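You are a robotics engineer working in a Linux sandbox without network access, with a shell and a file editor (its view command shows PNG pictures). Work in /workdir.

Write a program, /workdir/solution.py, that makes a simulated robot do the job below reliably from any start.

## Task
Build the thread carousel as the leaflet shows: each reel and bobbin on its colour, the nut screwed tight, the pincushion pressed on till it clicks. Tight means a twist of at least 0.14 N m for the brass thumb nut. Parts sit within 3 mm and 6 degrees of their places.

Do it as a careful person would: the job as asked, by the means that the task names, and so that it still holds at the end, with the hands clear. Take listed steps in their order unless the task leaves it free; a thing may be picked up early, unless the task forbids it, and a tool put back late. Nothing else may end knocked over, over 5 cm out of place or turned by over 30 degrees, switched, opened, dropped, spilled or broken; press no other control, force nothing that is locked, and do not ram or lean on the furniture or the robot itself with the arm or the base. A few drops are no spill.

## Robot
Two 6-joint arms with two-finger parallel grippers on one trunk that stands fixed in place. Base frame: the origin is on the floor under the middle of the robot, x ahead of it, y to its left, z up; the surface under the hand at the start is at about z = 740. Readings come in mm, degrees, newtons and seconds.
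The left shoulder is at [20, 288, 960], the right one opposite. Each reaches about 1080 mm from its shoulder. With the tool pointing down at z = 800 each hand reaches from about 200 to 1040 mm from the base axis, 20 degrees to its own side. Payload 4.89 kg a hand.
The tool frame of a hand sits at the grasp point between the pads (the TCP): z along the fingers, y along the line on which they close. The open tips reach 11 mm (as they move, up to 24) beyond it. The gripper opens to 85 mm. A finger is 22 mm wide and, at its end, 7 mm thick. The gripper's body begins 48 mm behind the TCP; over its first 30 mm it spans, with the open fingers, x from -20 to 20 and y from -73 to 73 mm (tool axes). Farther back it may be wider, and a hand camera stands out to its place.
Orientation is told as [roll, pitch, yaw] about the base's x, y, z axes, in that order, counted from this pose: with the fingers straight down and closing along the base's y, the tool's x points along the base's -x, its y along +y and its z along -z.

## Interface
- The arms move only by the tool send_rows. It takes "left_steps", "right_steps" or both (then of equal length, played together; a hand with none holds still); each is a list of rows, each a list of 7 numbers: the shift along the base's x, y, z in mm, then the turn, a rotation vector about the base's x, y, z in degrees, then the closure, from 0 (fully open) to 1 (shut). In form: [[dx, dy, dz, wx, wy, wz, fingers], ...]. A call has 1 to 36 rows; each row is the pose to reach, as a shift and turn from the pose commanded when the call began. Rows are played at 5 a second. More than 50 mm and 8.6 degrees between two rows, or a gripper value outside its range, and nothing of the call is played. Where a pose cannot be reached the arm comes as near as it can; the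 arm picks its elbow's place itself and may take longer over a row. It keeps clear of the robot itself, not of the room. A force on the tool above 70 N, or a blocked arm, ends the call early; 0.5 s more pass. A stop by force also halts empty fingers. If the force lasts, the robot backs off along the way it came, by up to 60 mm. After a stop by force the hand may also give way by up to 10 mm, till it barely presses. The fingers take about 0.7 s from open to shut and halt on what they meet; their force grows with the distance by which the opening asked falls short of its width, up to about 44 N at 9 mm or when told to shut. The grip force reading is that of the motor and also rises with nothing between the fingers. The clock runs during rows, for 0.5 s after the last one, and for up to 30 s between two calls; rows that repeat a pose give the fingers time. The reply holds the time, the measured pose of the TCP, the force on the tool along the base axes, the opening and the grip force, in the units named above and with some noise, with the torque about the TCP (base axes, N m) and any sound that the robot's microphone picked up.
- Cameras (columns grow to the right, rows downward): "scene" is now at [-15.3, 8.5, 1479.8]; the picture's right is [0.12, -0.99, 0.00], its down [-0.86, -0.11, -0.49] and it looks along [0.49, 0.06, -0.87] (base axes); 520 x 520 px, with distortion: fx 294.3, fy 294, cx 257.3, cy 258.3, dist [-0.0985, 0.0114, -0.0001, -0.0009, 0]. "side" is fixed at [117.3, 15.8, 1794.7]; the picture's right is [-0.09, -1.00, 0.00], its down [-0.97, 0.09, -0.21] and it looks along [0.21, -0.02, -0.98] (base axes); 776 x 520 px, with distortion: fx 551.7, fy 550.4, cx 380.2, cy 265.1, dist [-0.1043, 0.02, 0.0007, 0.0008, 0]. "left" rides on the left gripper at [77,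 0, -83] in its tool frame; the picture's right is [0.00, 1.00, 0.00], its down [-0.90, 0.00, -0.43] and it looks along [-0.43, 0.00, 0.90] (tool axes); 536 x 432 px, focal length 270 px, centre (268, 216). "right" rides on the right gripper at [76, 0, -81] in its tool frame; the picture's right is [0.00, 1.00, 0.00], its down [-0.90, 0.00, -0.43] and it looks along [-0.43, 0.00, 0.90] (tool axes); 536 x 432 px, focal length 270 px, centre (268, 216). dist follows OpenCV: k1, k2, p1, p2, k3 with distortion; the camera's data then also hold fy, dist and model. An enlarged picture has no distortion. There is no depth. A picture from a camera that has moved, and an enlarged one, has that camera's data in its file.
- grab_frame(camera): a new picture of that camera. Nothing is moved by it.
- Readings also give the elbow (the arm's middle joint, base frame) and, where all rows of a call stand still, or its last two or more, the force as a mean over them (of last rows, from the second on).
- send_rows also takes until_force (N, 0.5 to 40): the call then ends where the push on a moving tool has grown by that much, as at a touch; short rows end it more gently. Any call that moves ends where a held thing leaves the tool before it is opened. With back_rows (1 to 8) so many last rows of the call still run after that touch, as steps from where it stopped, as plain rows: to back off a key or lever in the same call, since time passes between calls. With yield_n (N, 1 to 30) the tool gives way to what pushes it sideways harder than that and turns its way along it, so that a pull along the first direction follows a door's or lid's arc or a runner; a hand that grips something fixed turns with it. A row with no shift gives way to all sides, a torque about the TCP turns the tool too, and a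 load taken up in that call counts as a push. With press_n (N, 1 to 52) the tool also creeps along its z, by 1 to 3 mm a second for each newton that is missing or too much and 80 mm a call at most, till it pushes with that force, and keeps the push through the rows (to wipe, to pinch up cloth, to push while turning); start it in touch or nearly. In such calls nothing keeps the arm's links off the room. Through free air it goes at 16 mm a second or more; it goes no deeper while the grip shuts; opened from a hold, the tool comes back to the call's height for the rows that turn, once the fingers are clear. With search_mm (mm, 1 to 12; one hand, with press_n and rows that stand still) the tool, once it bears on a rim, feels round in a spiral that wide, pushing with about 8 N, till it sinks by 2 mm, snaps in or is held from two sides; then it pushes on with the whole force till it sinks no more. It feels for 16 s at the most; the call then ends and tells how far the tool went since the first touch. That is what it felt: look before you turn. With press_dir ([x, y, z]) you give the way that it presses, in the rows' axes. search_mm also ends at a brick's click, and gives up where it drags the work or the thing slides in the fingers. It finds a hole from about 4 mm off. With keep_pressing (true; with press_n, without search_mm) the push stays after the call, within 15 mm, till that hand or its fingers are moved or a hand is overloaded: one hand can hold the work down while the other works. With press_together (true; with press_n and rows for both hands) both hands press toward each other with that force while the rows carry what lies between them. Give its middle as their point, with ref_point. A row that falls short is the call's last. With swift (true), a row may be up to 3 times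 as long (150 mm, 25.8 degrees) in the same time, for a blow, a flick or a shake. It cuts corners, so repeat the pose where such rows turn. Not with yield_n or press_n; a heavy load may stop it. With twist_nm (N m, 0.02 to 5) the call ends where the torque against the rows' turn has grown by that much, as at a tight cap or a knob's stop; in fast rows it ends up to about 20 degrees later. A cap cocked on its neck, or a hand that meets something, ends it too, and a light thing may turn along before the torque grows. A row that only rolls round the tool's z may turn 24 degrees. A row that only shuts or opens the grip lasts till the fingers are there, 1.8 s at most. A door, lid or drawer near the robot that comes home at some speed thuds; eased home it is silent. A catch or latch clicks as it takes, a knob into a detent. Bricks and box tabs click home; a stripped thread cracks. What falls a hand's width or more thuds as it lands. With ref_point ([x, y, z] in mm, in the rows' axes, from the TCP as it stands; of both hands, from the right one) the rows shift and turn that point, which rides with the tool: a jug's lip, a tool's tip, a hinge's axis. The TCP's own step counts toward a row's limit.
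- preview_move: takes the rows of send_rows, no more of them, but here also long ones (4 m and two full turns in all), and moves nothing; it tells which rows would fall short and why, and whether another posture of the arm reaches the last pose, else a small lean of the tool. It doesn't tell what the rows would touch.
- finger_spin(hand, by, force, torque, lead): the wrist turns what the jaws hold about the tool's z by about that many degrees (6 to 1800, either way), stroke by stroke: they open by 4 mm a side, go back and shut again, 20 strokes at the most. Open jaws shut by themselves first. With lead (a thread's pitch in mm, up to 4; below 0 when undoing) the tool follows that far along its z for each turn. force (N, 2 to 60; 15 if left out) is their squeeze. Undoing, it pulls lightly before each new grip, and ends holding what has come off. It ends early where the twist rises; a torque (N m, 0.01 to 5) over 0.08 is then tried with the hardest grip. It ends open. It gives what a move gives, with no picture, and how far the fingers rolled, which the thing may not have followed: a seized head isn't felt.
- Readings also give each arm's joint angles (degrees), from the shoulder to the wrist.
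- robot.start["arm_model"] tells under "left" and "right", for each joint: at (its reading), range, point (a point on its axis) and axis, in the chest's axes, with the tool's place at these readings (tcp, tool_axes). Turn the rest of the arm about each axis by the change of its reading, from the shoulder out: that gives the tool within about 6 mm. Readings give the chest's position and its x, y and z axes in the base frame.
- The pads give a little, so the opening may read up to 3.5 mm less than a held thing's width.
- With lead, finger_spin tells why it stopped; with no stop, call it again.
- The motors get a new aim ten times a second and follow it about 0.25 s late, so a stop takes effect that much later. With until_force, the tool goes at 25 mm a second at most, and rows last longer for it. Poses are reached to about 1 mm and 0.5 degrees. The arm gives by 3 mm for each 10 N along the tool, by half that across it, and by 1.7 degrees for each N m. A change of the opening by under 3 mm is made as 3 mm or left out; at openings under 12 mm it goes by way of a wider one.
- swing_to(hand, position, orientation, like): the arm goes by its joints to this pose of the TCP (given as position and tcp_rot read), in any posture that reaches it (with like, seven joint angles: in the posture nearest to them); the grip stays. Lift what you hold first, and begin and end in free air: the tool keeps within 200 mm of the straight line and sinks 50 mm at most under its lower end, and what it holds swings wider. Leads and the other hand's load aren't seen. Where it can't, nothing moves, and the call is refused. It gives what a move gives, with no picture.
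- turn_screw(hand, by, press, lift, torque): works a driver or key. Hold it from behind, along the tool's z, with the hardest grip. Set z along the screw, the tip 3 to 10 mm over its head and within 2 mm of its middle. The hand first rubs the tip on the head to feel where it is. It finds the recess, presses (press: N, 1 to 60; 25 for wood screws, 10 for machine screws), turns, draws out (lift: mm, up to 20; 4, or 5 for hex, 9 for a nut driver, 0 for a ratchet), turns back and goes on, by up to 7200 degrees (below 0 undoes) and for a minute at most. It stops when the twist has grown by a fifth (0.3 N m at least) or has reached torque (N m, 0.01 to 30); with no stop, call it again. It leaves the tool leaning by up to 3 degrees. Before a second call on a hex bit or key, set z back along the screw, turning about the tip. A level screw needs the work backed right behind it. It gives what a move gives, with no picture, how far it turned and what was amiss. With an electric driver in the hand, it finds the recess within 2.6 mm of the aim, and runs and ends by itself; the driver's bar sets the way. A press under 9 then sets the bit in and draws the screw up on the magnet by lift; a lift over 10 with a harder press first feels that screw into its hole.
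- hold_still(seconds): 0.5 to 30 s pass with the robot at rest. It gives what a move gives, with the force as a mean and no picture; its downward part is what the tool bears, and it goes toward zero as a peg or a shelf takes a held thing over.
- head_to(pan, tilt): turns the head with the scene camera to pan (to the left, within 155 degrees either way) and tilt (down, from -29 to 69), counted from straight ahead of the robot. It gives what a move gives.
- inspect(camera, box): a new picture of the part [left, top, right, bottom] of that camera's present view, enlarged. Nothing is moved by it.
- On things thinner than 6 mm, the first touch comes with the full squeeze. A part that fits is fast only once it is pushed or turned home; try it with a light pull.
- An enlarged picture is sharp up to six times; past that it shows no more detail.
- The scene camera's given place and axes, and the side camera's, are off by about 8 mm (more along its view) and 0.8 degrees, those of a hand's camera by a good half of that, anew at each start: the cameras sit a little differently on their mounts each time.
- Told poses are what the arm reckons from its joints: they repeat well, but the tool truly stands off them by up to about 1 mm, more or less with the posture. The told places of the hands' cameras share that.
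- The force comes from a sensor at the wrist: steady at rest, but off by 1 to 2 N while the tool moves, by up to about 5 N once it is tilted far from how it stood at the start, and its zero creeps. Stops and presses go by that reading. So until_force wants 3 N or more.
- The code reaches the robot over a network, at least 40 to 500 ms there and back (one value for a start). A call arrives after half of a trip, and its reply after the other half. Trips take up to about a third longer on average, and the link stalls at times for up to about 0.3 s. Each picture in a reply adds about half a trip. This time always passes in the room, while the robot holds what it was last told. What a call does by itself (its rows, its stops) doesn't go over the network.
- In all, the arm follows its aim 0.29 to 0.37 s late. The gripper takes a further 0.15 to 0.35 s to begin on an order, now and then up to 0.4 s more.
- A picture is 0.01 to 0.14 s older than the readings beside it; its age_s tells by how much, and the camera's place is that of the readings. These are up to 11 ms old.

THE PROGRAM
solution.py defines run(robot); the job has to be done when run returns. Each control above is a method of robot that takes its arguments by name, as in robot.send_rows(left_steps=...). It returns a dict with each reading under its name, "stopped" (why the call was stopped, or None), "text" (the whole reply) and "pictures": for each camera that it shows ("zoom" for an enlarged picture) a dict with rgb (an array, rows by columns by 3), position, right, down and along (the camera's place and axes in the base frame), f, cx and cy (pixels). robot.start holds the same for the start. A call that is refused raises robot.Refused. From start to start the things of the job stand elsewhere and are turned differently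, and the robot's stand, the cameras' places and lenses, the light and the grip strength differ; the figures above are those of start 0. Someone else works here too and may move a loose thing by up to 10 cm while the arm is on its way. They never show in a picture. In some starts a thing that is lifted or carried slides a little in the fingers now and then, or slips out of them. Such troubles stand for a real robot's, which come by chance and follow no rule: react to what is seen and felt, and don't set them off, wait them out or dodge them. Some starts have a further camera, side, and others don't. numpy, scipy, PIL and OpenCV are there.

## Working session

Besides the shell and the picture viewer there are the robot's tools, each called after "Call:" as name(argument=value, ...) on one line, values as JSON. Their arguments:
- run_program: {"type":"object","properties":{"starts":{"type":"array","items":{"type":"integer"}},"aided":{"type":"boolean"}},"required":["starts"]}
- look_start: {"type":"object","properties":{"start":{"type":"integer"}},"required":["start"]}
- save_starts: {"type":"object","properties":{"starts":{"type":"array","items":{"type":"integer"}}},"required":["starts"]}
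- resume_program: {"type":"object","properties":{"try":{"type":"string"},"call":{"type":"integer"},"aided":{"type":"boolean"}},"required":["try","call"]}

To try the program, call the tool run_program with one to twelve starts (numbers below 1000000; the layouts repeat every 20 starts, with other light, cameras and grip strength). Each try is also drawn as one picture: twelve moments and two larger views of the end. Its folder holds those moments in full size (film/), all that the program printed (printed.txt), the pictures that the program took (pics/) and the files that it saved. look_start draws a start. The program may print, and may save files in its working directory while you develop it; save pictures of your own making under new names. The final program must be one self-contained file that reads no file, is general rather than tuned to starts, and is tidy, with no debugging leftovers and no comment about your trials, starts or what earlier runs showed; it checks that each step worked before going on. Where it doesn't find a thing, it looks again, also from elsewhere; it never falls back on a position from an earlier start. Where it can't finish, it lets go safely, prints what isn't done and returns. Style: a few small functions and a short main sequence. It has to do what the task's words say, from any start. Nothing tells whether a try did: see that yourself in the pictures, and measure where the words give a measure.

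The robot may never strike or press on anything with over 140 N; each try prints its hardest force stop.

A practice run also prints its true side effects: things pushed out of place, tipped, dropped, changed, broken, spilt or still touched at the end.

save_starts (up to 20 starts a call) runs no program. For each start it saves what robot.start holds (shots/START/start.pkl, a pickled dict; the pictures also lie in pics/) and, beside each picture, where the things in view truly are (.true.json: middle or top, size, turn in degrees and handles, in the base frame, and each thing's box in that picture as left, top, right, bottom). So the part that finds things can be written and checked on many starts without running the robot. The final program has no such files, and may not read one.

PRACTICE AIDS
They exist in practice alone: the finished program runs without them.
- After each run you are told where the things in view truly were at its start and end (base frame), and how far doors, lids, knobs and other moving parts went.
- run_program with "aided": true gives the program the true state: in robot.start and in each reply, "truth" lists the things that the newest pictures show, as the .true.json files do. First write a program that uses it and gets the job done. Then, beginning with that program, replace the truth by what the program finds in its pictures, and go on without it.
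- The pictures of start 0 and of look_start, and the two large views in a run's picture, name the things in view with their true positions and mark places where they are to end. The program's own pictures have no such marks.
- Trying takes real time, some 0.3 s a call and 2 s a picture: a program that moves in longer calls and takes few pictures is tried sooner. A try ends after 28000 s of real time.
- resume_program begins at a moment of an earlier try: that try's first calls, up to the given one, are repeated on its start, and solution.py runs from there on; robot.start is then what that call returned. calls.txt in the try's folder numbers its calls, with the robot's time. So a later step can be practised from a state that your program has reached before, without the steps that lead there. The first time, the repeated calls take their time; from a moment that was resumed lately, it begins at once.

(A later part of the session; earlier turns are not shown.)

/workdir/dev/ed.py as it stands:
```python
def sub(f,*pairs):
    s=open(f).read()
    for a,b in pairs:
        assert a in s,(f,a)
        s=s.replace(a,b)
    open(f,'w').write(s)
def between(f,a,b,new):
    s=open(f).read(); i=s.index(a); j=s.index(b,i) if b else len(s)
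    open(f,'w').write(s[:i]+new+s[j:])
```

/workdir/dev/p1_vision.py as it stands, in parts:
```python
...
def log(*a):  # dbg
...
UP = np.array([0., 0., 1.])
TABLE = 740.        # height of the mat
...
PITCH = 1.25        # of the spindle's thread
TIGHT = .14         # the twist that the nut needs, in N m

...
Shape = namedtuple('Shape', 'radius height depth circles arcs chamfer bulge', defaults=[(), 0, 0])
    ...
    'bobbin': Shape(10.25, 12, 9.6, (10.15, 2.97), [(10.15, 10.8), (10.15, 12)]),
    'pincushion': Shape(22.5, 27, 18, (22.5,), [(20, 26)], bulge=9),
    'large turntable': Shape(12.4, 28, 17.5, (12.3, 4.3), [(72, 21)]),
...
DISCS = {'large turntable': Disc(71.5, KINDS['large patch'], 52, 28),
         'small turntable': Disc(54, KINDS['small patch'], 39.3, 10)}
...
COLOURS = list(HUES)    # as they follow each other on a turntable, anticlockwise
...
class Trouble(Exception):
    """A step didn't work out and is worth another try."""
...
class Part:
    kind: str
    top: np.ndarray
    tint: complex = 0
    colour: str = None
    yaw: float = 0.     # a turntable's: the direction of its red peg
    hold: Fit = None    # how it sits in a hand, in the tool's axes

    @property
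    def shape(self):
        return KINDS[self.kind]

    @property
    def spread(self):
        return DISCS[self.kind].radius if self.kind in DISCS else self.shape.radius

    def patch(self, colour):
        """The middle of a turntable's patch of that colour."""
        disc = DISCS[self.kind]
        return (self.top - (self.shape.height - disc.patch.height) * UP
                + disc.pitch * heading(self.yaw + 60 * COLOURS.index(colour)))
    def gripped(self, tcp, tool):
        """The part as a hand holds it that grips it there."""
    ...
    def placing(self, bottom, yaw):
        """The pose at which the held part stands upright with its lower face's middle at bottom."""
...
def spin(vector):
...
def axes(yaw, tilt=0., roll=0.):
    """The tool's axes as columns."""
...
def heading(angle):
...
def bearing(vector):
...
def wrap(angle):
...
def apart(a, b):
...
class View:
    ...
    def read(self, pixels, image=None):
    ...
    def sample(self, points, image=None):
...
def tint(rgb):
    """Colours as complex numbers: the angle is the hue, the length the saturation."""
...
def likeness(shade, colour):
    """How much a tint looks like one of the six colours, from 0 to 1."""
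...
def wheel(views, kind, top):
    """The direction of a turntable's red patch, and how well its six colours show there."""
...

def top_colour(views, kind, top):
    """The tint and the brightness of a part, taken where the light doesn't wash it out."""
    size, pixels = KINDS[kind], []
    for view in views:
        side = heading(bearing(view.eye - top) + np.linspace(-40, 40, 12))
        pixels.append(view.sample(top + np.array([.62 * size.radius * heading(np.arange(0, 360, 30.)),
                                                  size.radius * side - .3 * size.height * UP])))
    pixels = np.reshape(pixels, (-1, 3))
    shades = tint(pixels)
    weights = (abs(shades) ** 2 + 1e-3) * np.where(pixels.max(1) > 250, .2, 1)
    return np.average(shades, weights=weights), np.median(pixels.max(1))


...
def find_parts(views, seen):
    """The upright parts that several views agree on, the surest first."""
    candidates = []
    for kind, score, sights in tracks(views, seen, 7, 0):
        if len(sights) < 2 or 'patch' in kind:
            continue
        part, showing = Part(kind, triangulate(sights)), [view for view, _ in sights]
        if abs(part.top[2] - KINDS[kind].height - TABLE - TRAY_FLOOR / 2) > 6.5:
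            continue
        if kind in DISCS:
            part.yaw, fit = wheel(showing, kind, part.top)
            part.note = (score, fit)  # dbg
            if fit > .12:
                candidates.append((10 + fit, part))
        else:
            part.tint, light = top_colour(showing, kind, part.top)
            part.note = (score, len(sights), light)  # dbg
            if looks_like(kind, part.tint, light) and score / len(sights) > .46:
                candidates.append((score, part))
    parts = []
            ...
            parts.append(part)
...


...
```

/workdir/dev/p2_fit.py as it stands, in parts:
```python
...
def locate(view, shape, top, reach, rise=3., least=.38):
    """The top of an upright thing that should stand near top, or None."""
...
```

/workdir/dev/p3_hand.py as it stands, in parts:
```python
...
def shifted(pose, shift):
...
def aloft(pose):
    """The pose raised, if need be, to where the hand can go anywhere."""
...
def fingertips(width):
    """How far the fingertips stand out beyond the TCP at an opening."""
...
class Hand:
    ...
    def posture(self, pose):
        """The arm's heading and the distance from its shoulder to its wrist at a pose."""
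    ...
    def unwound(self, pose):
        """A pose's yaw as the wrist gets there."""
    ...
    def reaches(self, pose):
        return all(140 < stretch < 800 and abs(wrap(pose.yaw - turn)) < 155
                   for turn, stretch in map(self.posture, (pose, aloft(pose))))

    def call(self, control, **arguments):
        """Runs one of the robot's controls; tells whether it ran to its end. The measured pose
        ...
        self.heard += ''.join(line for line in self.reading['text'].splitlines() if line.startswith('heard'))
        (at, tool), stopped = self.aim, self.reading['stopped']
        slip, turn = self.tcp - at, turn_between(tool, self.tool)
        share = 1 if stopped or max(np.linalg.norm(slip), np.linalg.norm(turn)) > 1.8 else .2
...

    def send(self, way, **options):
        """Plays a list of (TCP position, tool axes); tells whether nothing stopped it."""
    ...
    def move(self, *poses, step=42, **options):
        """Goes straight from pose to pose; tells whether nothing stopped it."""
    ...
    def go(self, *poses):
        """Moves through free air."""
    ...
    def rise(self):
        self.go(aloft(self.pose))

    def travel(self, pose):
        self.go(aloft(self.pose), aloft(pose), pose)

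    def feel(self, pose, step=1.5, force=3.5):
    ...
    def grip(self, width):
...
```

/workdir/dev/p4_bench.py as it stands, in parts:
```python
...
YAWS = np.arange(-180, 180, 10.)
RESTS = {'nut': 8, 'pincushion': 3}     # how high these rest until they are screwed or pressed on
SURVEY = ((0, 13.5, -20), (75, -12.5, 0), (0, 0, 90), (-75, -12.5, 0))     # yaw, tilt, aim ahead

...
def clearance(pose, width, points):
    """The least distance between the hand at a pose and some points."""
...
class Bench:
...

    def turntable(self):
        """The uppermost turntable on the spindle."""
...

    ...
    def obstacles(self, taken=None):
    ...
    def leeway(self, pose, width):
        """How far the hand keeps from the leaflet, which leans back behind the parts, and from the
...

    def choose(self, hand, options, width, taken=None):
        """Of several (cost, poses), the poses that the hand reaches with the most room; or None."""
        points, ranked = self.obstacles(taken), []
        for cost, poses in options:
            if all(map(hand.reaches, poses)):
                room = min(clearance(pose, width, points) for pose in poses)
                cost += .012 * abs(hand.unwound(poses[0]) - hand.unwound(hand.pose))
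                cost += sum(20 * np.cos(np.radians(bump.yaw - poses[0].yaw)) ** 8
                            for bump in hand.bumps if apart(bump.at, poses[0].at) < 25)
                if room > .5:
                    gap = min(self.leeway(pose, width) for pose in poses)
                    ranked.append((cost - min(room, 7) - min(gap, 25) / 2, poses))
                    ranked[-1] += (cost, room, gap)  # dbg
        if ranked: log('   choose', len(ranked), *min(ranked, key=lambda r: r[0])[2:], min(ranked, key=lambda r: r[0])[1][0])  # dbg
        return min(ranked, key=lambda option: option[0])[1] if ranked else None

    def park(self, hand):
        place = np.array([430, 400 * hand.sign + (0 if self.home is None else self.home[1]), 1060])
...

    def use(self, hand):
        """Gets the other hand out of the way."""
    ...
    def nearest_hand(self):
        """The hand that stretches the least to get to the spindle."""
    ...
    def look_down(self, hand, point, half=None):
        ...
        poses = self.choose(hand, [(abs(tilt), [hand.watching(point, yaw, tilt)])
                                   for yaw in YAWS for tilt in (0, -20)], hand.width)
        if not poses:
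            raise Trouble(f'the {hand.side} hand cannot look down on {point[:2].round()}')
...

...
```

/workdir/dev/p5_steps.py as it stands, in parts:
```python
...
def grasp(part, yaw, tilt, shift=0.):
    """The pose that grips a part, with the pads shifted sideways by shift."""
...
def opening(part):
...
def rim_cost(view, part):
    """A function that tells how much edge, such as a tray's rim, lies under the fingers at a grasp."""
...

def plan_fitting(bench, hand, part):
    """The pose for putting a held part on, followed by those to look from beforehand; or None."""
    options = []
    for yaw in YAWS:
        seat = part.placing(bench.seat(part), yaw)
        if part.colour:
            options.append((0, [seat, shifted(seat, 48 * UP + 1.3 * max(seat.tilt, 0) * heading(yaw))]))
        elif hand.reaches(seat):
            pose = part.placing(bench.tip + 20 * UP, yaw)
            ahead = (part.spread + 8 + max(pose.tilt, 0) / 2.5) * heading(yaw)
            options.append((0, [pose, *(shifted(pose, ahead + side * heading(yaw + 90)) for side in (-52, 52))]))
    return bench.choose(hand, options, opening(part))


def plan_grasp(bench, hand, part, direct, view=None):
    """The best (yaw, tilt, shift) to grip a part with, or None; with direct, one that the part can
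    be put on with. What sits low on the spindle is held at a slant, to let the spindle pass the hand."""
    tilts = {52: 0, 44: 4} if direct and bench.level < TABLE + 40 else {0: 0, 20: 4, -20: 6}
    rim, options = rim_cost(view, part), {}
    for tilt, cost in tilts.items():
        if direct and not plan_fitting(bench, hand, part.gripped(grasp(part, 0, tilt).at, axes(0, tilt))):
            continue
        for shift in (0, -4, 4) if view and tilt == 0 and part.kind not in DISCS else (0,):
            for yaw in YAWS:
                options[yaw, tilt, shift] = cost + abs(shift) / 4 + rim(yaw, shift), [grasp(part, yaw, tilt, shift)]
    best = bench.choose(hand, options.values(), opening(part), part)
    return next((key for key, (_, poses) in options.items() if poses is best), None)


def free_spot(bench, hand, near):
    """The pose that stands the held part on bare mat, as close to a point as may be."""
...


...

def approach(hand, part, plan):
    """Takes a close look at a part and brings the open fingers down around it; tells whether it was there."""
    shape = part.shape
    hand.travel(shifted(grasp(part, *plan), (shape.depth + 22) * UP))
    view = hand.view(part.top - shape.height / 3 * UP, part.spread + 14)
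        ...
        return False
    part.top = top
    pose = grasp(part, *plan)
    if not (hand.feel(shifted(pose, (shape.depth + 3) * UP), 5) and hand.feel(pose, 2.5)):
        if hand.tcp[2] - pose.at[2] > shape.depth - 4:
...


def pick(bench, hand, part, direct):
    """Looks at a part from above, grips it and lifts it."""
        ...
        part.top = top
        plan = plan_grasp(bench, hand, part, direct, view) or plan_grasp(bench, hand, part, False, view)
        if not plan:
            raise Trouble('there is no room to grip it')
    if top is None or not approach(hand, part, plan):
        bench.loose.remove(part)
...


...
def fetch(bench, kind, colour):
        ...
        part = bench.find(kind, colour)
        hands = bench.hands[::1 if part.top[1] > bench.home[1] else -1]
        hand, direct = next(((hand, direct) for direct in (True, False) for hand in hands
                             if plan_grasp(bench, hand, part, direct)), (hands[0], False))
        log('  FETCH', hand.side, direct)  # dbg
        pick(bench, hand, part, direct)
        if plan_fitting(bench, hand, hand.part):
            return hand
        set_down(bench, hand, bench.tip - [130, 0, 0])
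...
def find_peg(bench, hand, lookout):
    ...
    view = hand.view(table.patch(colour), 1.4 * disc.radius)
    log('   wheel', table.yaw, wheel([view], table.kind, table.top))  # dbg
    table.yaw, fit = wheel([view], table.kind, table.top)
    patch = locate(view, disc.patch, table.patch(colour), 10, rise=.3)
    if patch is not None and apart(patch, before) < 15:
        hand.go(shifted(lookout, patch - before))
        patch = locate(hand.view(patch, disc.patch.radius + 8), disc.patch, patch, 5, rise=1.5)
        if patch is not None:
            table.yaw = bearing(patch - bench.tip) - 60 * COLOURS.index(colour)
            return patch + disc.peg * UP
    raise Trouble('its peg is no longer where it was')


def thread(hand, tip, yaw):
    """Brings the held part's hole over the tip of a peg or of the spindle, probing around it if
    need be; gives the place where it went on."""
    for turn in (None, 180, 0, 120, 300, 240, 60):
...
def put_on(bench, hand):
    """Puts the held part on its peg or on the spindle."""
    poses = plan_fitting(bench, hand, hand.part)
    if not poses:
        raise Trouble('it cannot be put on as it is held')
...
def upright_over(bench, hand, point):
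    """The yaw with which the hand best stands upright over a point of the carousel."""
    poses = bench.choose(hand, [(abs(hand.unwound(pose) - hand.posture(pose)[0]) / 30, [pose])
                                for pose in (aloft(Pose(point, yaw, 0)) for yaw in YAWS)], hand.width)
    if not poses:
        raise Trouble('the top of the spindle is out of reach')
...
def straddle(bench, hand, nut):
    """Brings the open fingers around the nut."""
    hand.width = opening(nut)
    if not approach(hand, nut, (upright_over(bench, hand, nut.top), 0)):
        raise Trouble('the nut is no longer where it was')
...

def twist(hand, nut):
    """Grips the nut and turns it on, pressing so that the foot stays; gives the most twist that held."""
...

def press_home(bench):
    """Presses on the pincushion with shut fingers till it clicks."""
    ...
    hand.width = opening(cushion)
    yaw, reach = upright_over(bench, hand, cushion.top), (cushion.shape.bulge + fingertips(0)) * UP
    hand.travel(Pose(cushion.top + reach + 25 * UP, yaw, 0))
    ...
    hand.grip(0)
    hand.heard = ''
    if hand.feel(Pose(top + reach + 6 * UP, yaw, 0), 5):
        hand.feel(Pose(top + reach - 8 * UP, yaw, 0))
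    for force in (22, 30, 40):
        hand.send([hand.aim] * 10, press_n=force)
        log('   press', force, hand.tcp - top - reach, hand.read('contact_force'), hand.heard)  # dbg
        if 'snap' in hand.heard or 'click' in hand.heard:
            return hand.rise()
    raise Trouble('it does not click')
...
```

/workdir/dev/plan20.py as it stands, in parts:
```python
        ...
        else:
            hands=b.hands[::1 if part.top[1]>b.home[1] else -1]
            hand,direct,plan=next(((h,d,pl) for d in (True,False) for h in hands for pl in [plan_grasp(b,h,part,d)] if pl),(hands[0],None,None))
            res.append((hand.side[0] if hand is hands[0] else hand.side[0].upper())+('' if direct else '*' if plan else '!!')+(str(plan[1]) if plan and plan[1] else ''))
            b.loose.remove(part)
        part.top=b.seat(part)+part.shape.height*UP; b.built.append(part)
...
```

```bash
cd /workdir/dev && python3 - <<'E'
from ed import *
sub('p1_vision.py',
("Shape(22.5, 27, 18, (22.5,), [(20, 26)], bulge=9)","Shape(22.5, 27, 18, (22.5,), [(20, 26)], .7, 8)"),
("TIGHT = .14 ","DOME = 9.           # height of the pincushion's crown over its widest ring\nTIGHT = .14 "),
("            if fit > .12:\n","            if fit > .2:\n"))
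sub('p3_hand.py',
("""        return all(140 < stretch < 800 and abs(wrap(pose.yaw - turn)) < 155
""","""        return all(110 + 3 * max(abs(pose.tilt), 16) < stretch < 805 and abs(wrap(pose.yaw - turn)) < 155
"""),
("""        (at, tool), stopped = self.aim, self.reading['stopped']
""","""        (at, tool), stopped = self.aim, self.reading['stopped'] or 'out of reach' in self.reading['text']
"""),
("""        self.go(aloft(self.pose))

    def travel(self, pose):
        self.go(aloft(self.pose), aloft(pose), pose)
""","""        if not self.move(aloft(self.pose)):
            raise Trouble(f'the {self.side} hand is caught')

    def travel(self, pose):
        \"\"\"Goes up, across and down; far out, a slanted hand draws in before it turns.\"\"\"
        start, end = aloft(self.pose), aloft(pose)
        swing = 250 * np.sin(np.radians(max(abs(start.tilt), abs(end.tilt))))
        via = []
        if abs(self.unwound(start) - self.unwound(end)) > 30:
            for place in (start, end):
                turn, stretch = self.posture(place._replace(tilt=0))
                via.append(shifted(place, -max(0, stretch + swing - 790) * heading(turn)))
        self.go(start, *via, end, pose)
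"""))
between('p4_bench.py','    def choose(','    def park(','''    def choose(self, hand, options, width, taken=None):
        """Of several plans, the one that the hand reaches with the most room for the least cost."""
        points, best = self.obstacles(taken), NO_PLAN
        for cost, poses in options:
            room = all(map(hand.reaches, poses)) and min(clearance(pose, width, points) for pose in poses)
            if room > .5:
                cost += max(7 - room, 0) + max(25 - min(self.leeway(pose, width) for pose in poses), 0) / 2
                cost += .012 * abs(hand.unwound(poses[0]) - hand.unwound(hand.pose))
                cost += sum(20 * np.cos(np.radians(bump.yaw - poses[0].yaw) / 2) ** 16
                            for bump in hand.bumps if apart(bump.at, poses[0].at) < 25)
                if cost < best.cost:
                    best = Plan(cost, poses)
                    note = room  # dbg
        if best.poses: log('   choose', hand.side, best.cost, note, best.poses[0].at, best.poses[0].yaw, best.poses[0].tilt)  # dbg
        return best

''')
sub('p4_bench.py',
("SURVEY = (","Plan = namedtuple('Plan', 'cost poses')\nNO_PLAN = Plan(np.inf, None)\nSURVEY = ("),
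("""                                   for yaw in YAWS for tilt in (0, -20)], hand.width)
""","""                                   for yaw in YAWS for tilt in (0, -20)], hand.width).poses
"""))
between('p5_steps.py','def plan_fitting(','def free_spot(','''def plan_fitting(bench, hand, part):
    """Plans the pose for putting a held part on, followed by those to look from beforehand. What sits
    low on the spindle has to be held at a slant, so that the spindle passes the hand."""
    options = []
    for yaw in YAWS:
        seat = part.placing(bench.seat(part), yaw)
        if part.colour:
            options.append((0, [seat, shifted(seat, 48 * UP + 1.3 * max(seat.tilt, 0) * heading(yaw))]))
        elif hand.reaches(seat) and (seat.tilt > 35 or not bench.low):
            pose = part.placing(bench.tip + 20 * UP, yaw)
            ahead = (part.spread + 8 + max(pose.tilt, 0) / 2.5) * heading(yaw)
            options.append((0, [pose, *(shifted(pose, ahead + side * heading(yaw + 90)) for side in (-52, 52))]))
    return bench.choose(hand, options, opening(part))


def plan_grasp(bench, hand, part, view=None):
    """Plans the pose to grip a part with, by preference one that it can be put on with."""
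    rim, options = rim_cost(view, part), []
    for tilt, cost in ({52: 0, 44: 4, 0: 0} if bench.low else {0: 0, 20: 4, -20: 6}).items():
        held = part.gripped(grasp(part, 0, tilt).at, axes(0, tilt))
        cost += min(plan_fitting(bench, hand, held).cost, 70)
        shifts = (0, -4, 4) if view and tilt == 0 and part.kind not in DISCS else (0,)
        options += [(cost + abs(shift) / 4 + rim(yaw, shift), [grasp(part, yaw, tilt, shift)])
                    for shift in shifts for yaw in YAWS]
    return bench.choose(hand, options, opening(part), part)


''')
sub('p4_bench.py',
("""    def turntable(self):""",'''    @property
    def low(self):
        return self.level < TABLE + 40

    def turntable(self):'''))
sub('p5_steps.py',
("""                                 opening(part))
            if poses:""","""                                 opening(part)).poses
            if poses:"""),
("def approach(hand, part, plan):","def approach(hand, part, pose):"),
("    hand.travel(shifted(grasp(part, *plan), (shape.depth + 22) * UP))","    hand.travel(shifted(pose, (shape.depth + 22) * UP))"),
("""    part.top = top
    pose = grasp(part, *plan)
""","""    pose, part.top = shifted(pose, top - part.top), top
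"""),
("def pick(bench, hand, part, direct):","def pick(bench, hand, part):"),
("""        plan = plan_grasp(bench, hand, part, direct, view) or plan_grasp(bench, hand, part, False, view)
        if not plan:
""","""        poses = plan_grasp(bench, hand, part, view).poses
        if not poses:
"""),
("not approach(hand, part, plan):","not approach(hand, part, poses[0]):"),
("""        hands = bench.hands[::1 if part.top[1] > bench.home[1] else -1]
        hand, direct = next(((hand, direct) for direct in (True, False) for hand in hands
                             if plan_grasp(bench, hand, part, direct)), (hands[0], False))
        log('  FETCH', hand.side, direct)  # dbg
        pick(bench, hand, part, direct)
        if plan_fitting(bench, hand, hand.part):
""","""        hand = min(bench.hands, key=lambda hand: plan_grasp(bench, hand, part).cost
                   - hand.sign * np.clip((part.top - bench.home)[1] / 40, -4, 4))
        log('  FETCH', hand.side)  # dbg
        pick(bench, hand, part)
        if plan_fitting(bench, hand, hand.part).poses:
"""),
("    poses = plan_fitting(bench, hand, hand.part)\n","    poses = plan_fitting(bench, hand, hand.part).poses\n"),
("""for yaw in YAWS)], hand.width)
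""","""for yaw in YAWS)], hand.width).poses
"""),
("(upright_over(bench, hand, nut.top), 0))","grasp(nut, upright_over(bench, hand, nut.top), 0))"),
("(cushion.shape.bulge + fingertips(0)) * UP","(DOME + fingertips(0)) * UP"),
("    hand.heard = ''\n",""),
("for force in (22, 30, 40):","for force in (28, 42):"),
("        if 'snap' in hand.heard or 'click' in hand.heard:\n","        if any(sound in each.heard for sound in ('snap', 'click') for each in bench.hands):\n"),
)
between('p5_steps.py',"    log('   wheel'","def thread(",'''    log('   wheel', table.yaw, wheel([view], table.kind, table.top))  # dbg
    yaw, fit = wheel([view], table.kind, table.top)
    table.yaw = yaw if fit > .2 else table.yaw
    patch = locate(view, disc.patch, table.patch(colour), 10, rise=.3)
    if patch is not None and apart(patch, before) < 15:
        hand.go(shifted(lookout, patch - before))
        view = hand.view(patch, disc.patch.radius + 8)
        patch = locate(view, disc.patch, patch, 5, rise=1.5)
        if patch is not None and shows_colour(view, patch, disc.patch.radius, colour):
            table.yaw = bearing(patch - bench.tip) - 60 * COLOURS.index(colour)
            return patch + disc.peg * UP
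    raise Trouble('its peg is no longer where it was')


''')
sub('p1_vision.py',
("def top_colour(",'''def shows_colour(view, middle, radius, colour):
    """Whether a round face has that colour rather than one of the other five."""
    shades = tint(view.sample(middle + .6 * radius * heading(np.arange(0, 360, 10.)[None])))
    log('   colour', colour, [round(float(likeness(shades, c).mean()), 2) for c in COLOURS])  # dbg
    return colour == max(COLOURS, key=lambda other: likeness(shades, other).mean())


def top_colour('''))
E
grep -n "choose(" p*.py; python3 - <<'E'
import re
s=open('/workdir/dev/plan20.py').read()
a=s.index("            hands=b.hands"); b=s.index("            b.loose.remove")
s=s[:a]+"""            pl={h:plan_grasp(b,h,part) for h in b.hands}
            hand=min(b.hands,key=lambda h:pl[h].cost-h.sign*np.clip((part.top-b.home)[1]/40,-4,4)); c,ps=pl[hand]
            res.append((hand.side[0] if hand.sign*(part.top-b.home)[1]>0 else hand.side[0].upper())+('!!' if not ps else (str(ps[0].tilt) if ps[0].tilt else '')+(f'({c:.0f})' if c>11 else '')))
"""+s[b:]
open('/workdir/dev/plan20.py','w').write(s)
E
python3 plan20.py | tail -n +2
```

```text
p4_bench.py:106:    def choose(self, hand, options, width, taken=None):
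p4_bench.py:138:        poses = self.choose(hand, [(abs(tilt), [hand.watching(point, yaw, tilt)])
p5_steps.py:45:    return bench.choose(hand, options, opening(part))
p5_steps.py:57:    return bench.choose(hand, options, opening(part), part)
p5_steps.py:66:            poses = bench.choose(hand, [(0, [part.placing(at_height(place, TABLE), yaw)]) for yaw in YAWS],
p5_steps.py:277:    poses = bench.choose(hand, [(abs(hand.unwound(pose) - hand.posture(pose)[0]) / 30, [pose])
0 [396. 100.] l52 l52 r r r r r ? l l l20 r r20 r r20 ? ? l-20(14) ? ? left 17
1 [402.  58.] l52 l52 r r r r r ? l l l20 r r r20 r ? ? l ? ? left 17
2 [407.  31.] l52 l52 r r r r r ? l l l20 r20 r20 r r ? ? l ? ? left 15
3 [457. 138.] l52 l52 r r r r r ? l l-20 l r20 r r r ? ? l ? ? left 17
4 [468. 127.] l52 l52 r r r r r ? l l l r r r r ? ? l ? ? left 17
5 [667. 131.] l52 l52 r r r r r ? l l l r r r r ? ? l ? ? left 15
6 [666. 139.] l52 l52 r r20 r r r ? l l l r r r r ? ? l-20(11) ? ? left 14
7 [518. 139.] l52 l52 r r r r r ? l l l r r r r ? ? l ? ? left 19
8 [446. -11.] l52 l52 r r r r r ? l l l r r20 r r ? ? l-20(11) ? ? right 18
9 [395. 124.] l52 l52 r r r r r ? l l l20 r r20 r r ? ? l ? ? left 17
10 [775. 127.] l52 l52 L20 L r-20 r r20 ? l l l r-20 r20 r20 r ? ? l ? ? left 12
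11 [512. -20.] l52 l52 r r r r r ? l l l r r r r ? ? l ? ? right 14
12 [449. 121.] l52 l52 r r r r r ? l-20 l l20 r r r r ? ? l ? ? left 12
13 [566. 125.] l52 l52 r r r r r ? l l l r r r r ? ? l ? ? left 12
14 [564. 137.] l52 l52 r r r r r ? l l l r r r r ? ? l ? ? left 11
15 [410.  98.] l52 l52 r r r r r ? l l l20 r r r r ? ? l ? ? left 13
16 [444. 134.] l52 l52 r r r r r ? l l l r r r r20 ? ? l ? ? left 14
17 [449.   9.] l52 l52 r r r r r ? l l-20(13) l r r20 r r ? ? l ? ? left 15
18 [410.  30.] l52 l52 r r r r r ? l l l20 r r r r ? ? l-20 ? ? left 14
19 [542. 123.] l52 l52 r r r r r ? l l l r r r r ? ? l ? ? left 13
```

```bash
cd /workdir/dev && python3 - <<'E'
from ed import *
sub('p4_bench.py',("np.cos(np.radians(bump.yaw - poses[0].yaw) / 2) ** 16","np.cos(np.radians(bump.yaw - poses[0].yaw)) ** 8"))
between('p5_steps.py','def twist(','def press_home(','''def twist(hand, nut, press):
    """Grips the nut and turns it on, pressing so that the foot stays; gives the most twist that held."""
    hand.grip(0)
    hand.send([hand.aim] * 4, press_n=press)
    rest, most = hand.read('torque')[2], 0
    for _ in range(11):
        at, tool = hand.aim
        hand.send([(at, spin(-turn * UP) @ tool) for turn in (1.5, 3, 3, 3)], press_n=press)
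        most = max(most, hand.read('torque')[2] - rest)
        log('   twist', press, hand.read('torque')[2] - rest, hand.tcp, hand.read('contact_force'), hand.read('grip_force'), hand.read('grip_width'))  # dbg
        if most > TIGHT + .065:
            break
    hand.grip(opening(nut))
    return most


def tighten(bench):
    """Screws the nut down and measures that it is tight."""
    hand, nut = bench.use(bench.nearest_hand()), bench.built[-1]
    straddle(bench, hand, nut)
    for _ in range(5):
        free = hand.call('finger_spin', hand=hand.side, by=1800, lead=PITCH, torque=.08)
        nut.top[2] = max(bench.level, nut.top[2] - PITCH * hand.reading.get('fingers rolled', 0) / 360)
        straddle(bench, hand, nut)
        if not free:
            break
    if nut.top[2] > bench.level + 2.5:
        raise Trouble('it does not go all the way down')
    most = twist(hand, nut, 3.5)
    for press in (1.5, 6):
        if most < TIGHT + .045:
            straddle(bench, hand, nut)
            most = max(most, twist(hand, nut, press))
    if most < TIGHT + .015:
        raise Trouble('it does not get tight')
    hand.rise()


''')
E
sed -n '/^def press_home/,/^# ---/p' p5_steps.py; cd .. && python3 dev/build.py dev
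```

```text
def press_home(bench):
    """Presses on the pincushion with shut fingers till it clicks."""
    hand, cushion = bench.use(bench.nearest_hand()), bench.built[-1]
    hand.width = opening(cushion)
    yaw, reach = upright_over(bench, hand, cushion.top), (DOME + fingertips(0)) * UP
    hand.travel(Pose(cushion.top + reach + 25 * UP, yaw, 0))
    top = locate(hand.view(cushion.top, 40), cushion.shape, cushion.top, 6, rise=.3, least=.3)
    if top is None:
        raise Trouble('the pincushion is no longer where it was')
    hand.grip(0)
    if hand.feel(Pose(top + reach + 6 * UP, yaw, 0), 5):
        hand.feel(Pose(top + reach - 8 * UP, yaw, 0))
    for force in (28, 42):
        hand.send([hand.aim] * 10, press_n=force)
        log('   press', force, hand.tcp - top - reach, hand.read('contact_force'), hand.heard)  # dbg
        if any(sound in each.heard for sound in ('snap', 'click') for each in bench.hands):
            return hand.rise()
    raise Trouble('it does not click')


# ---------------------------------------------------------------- the job
1344 lines
```

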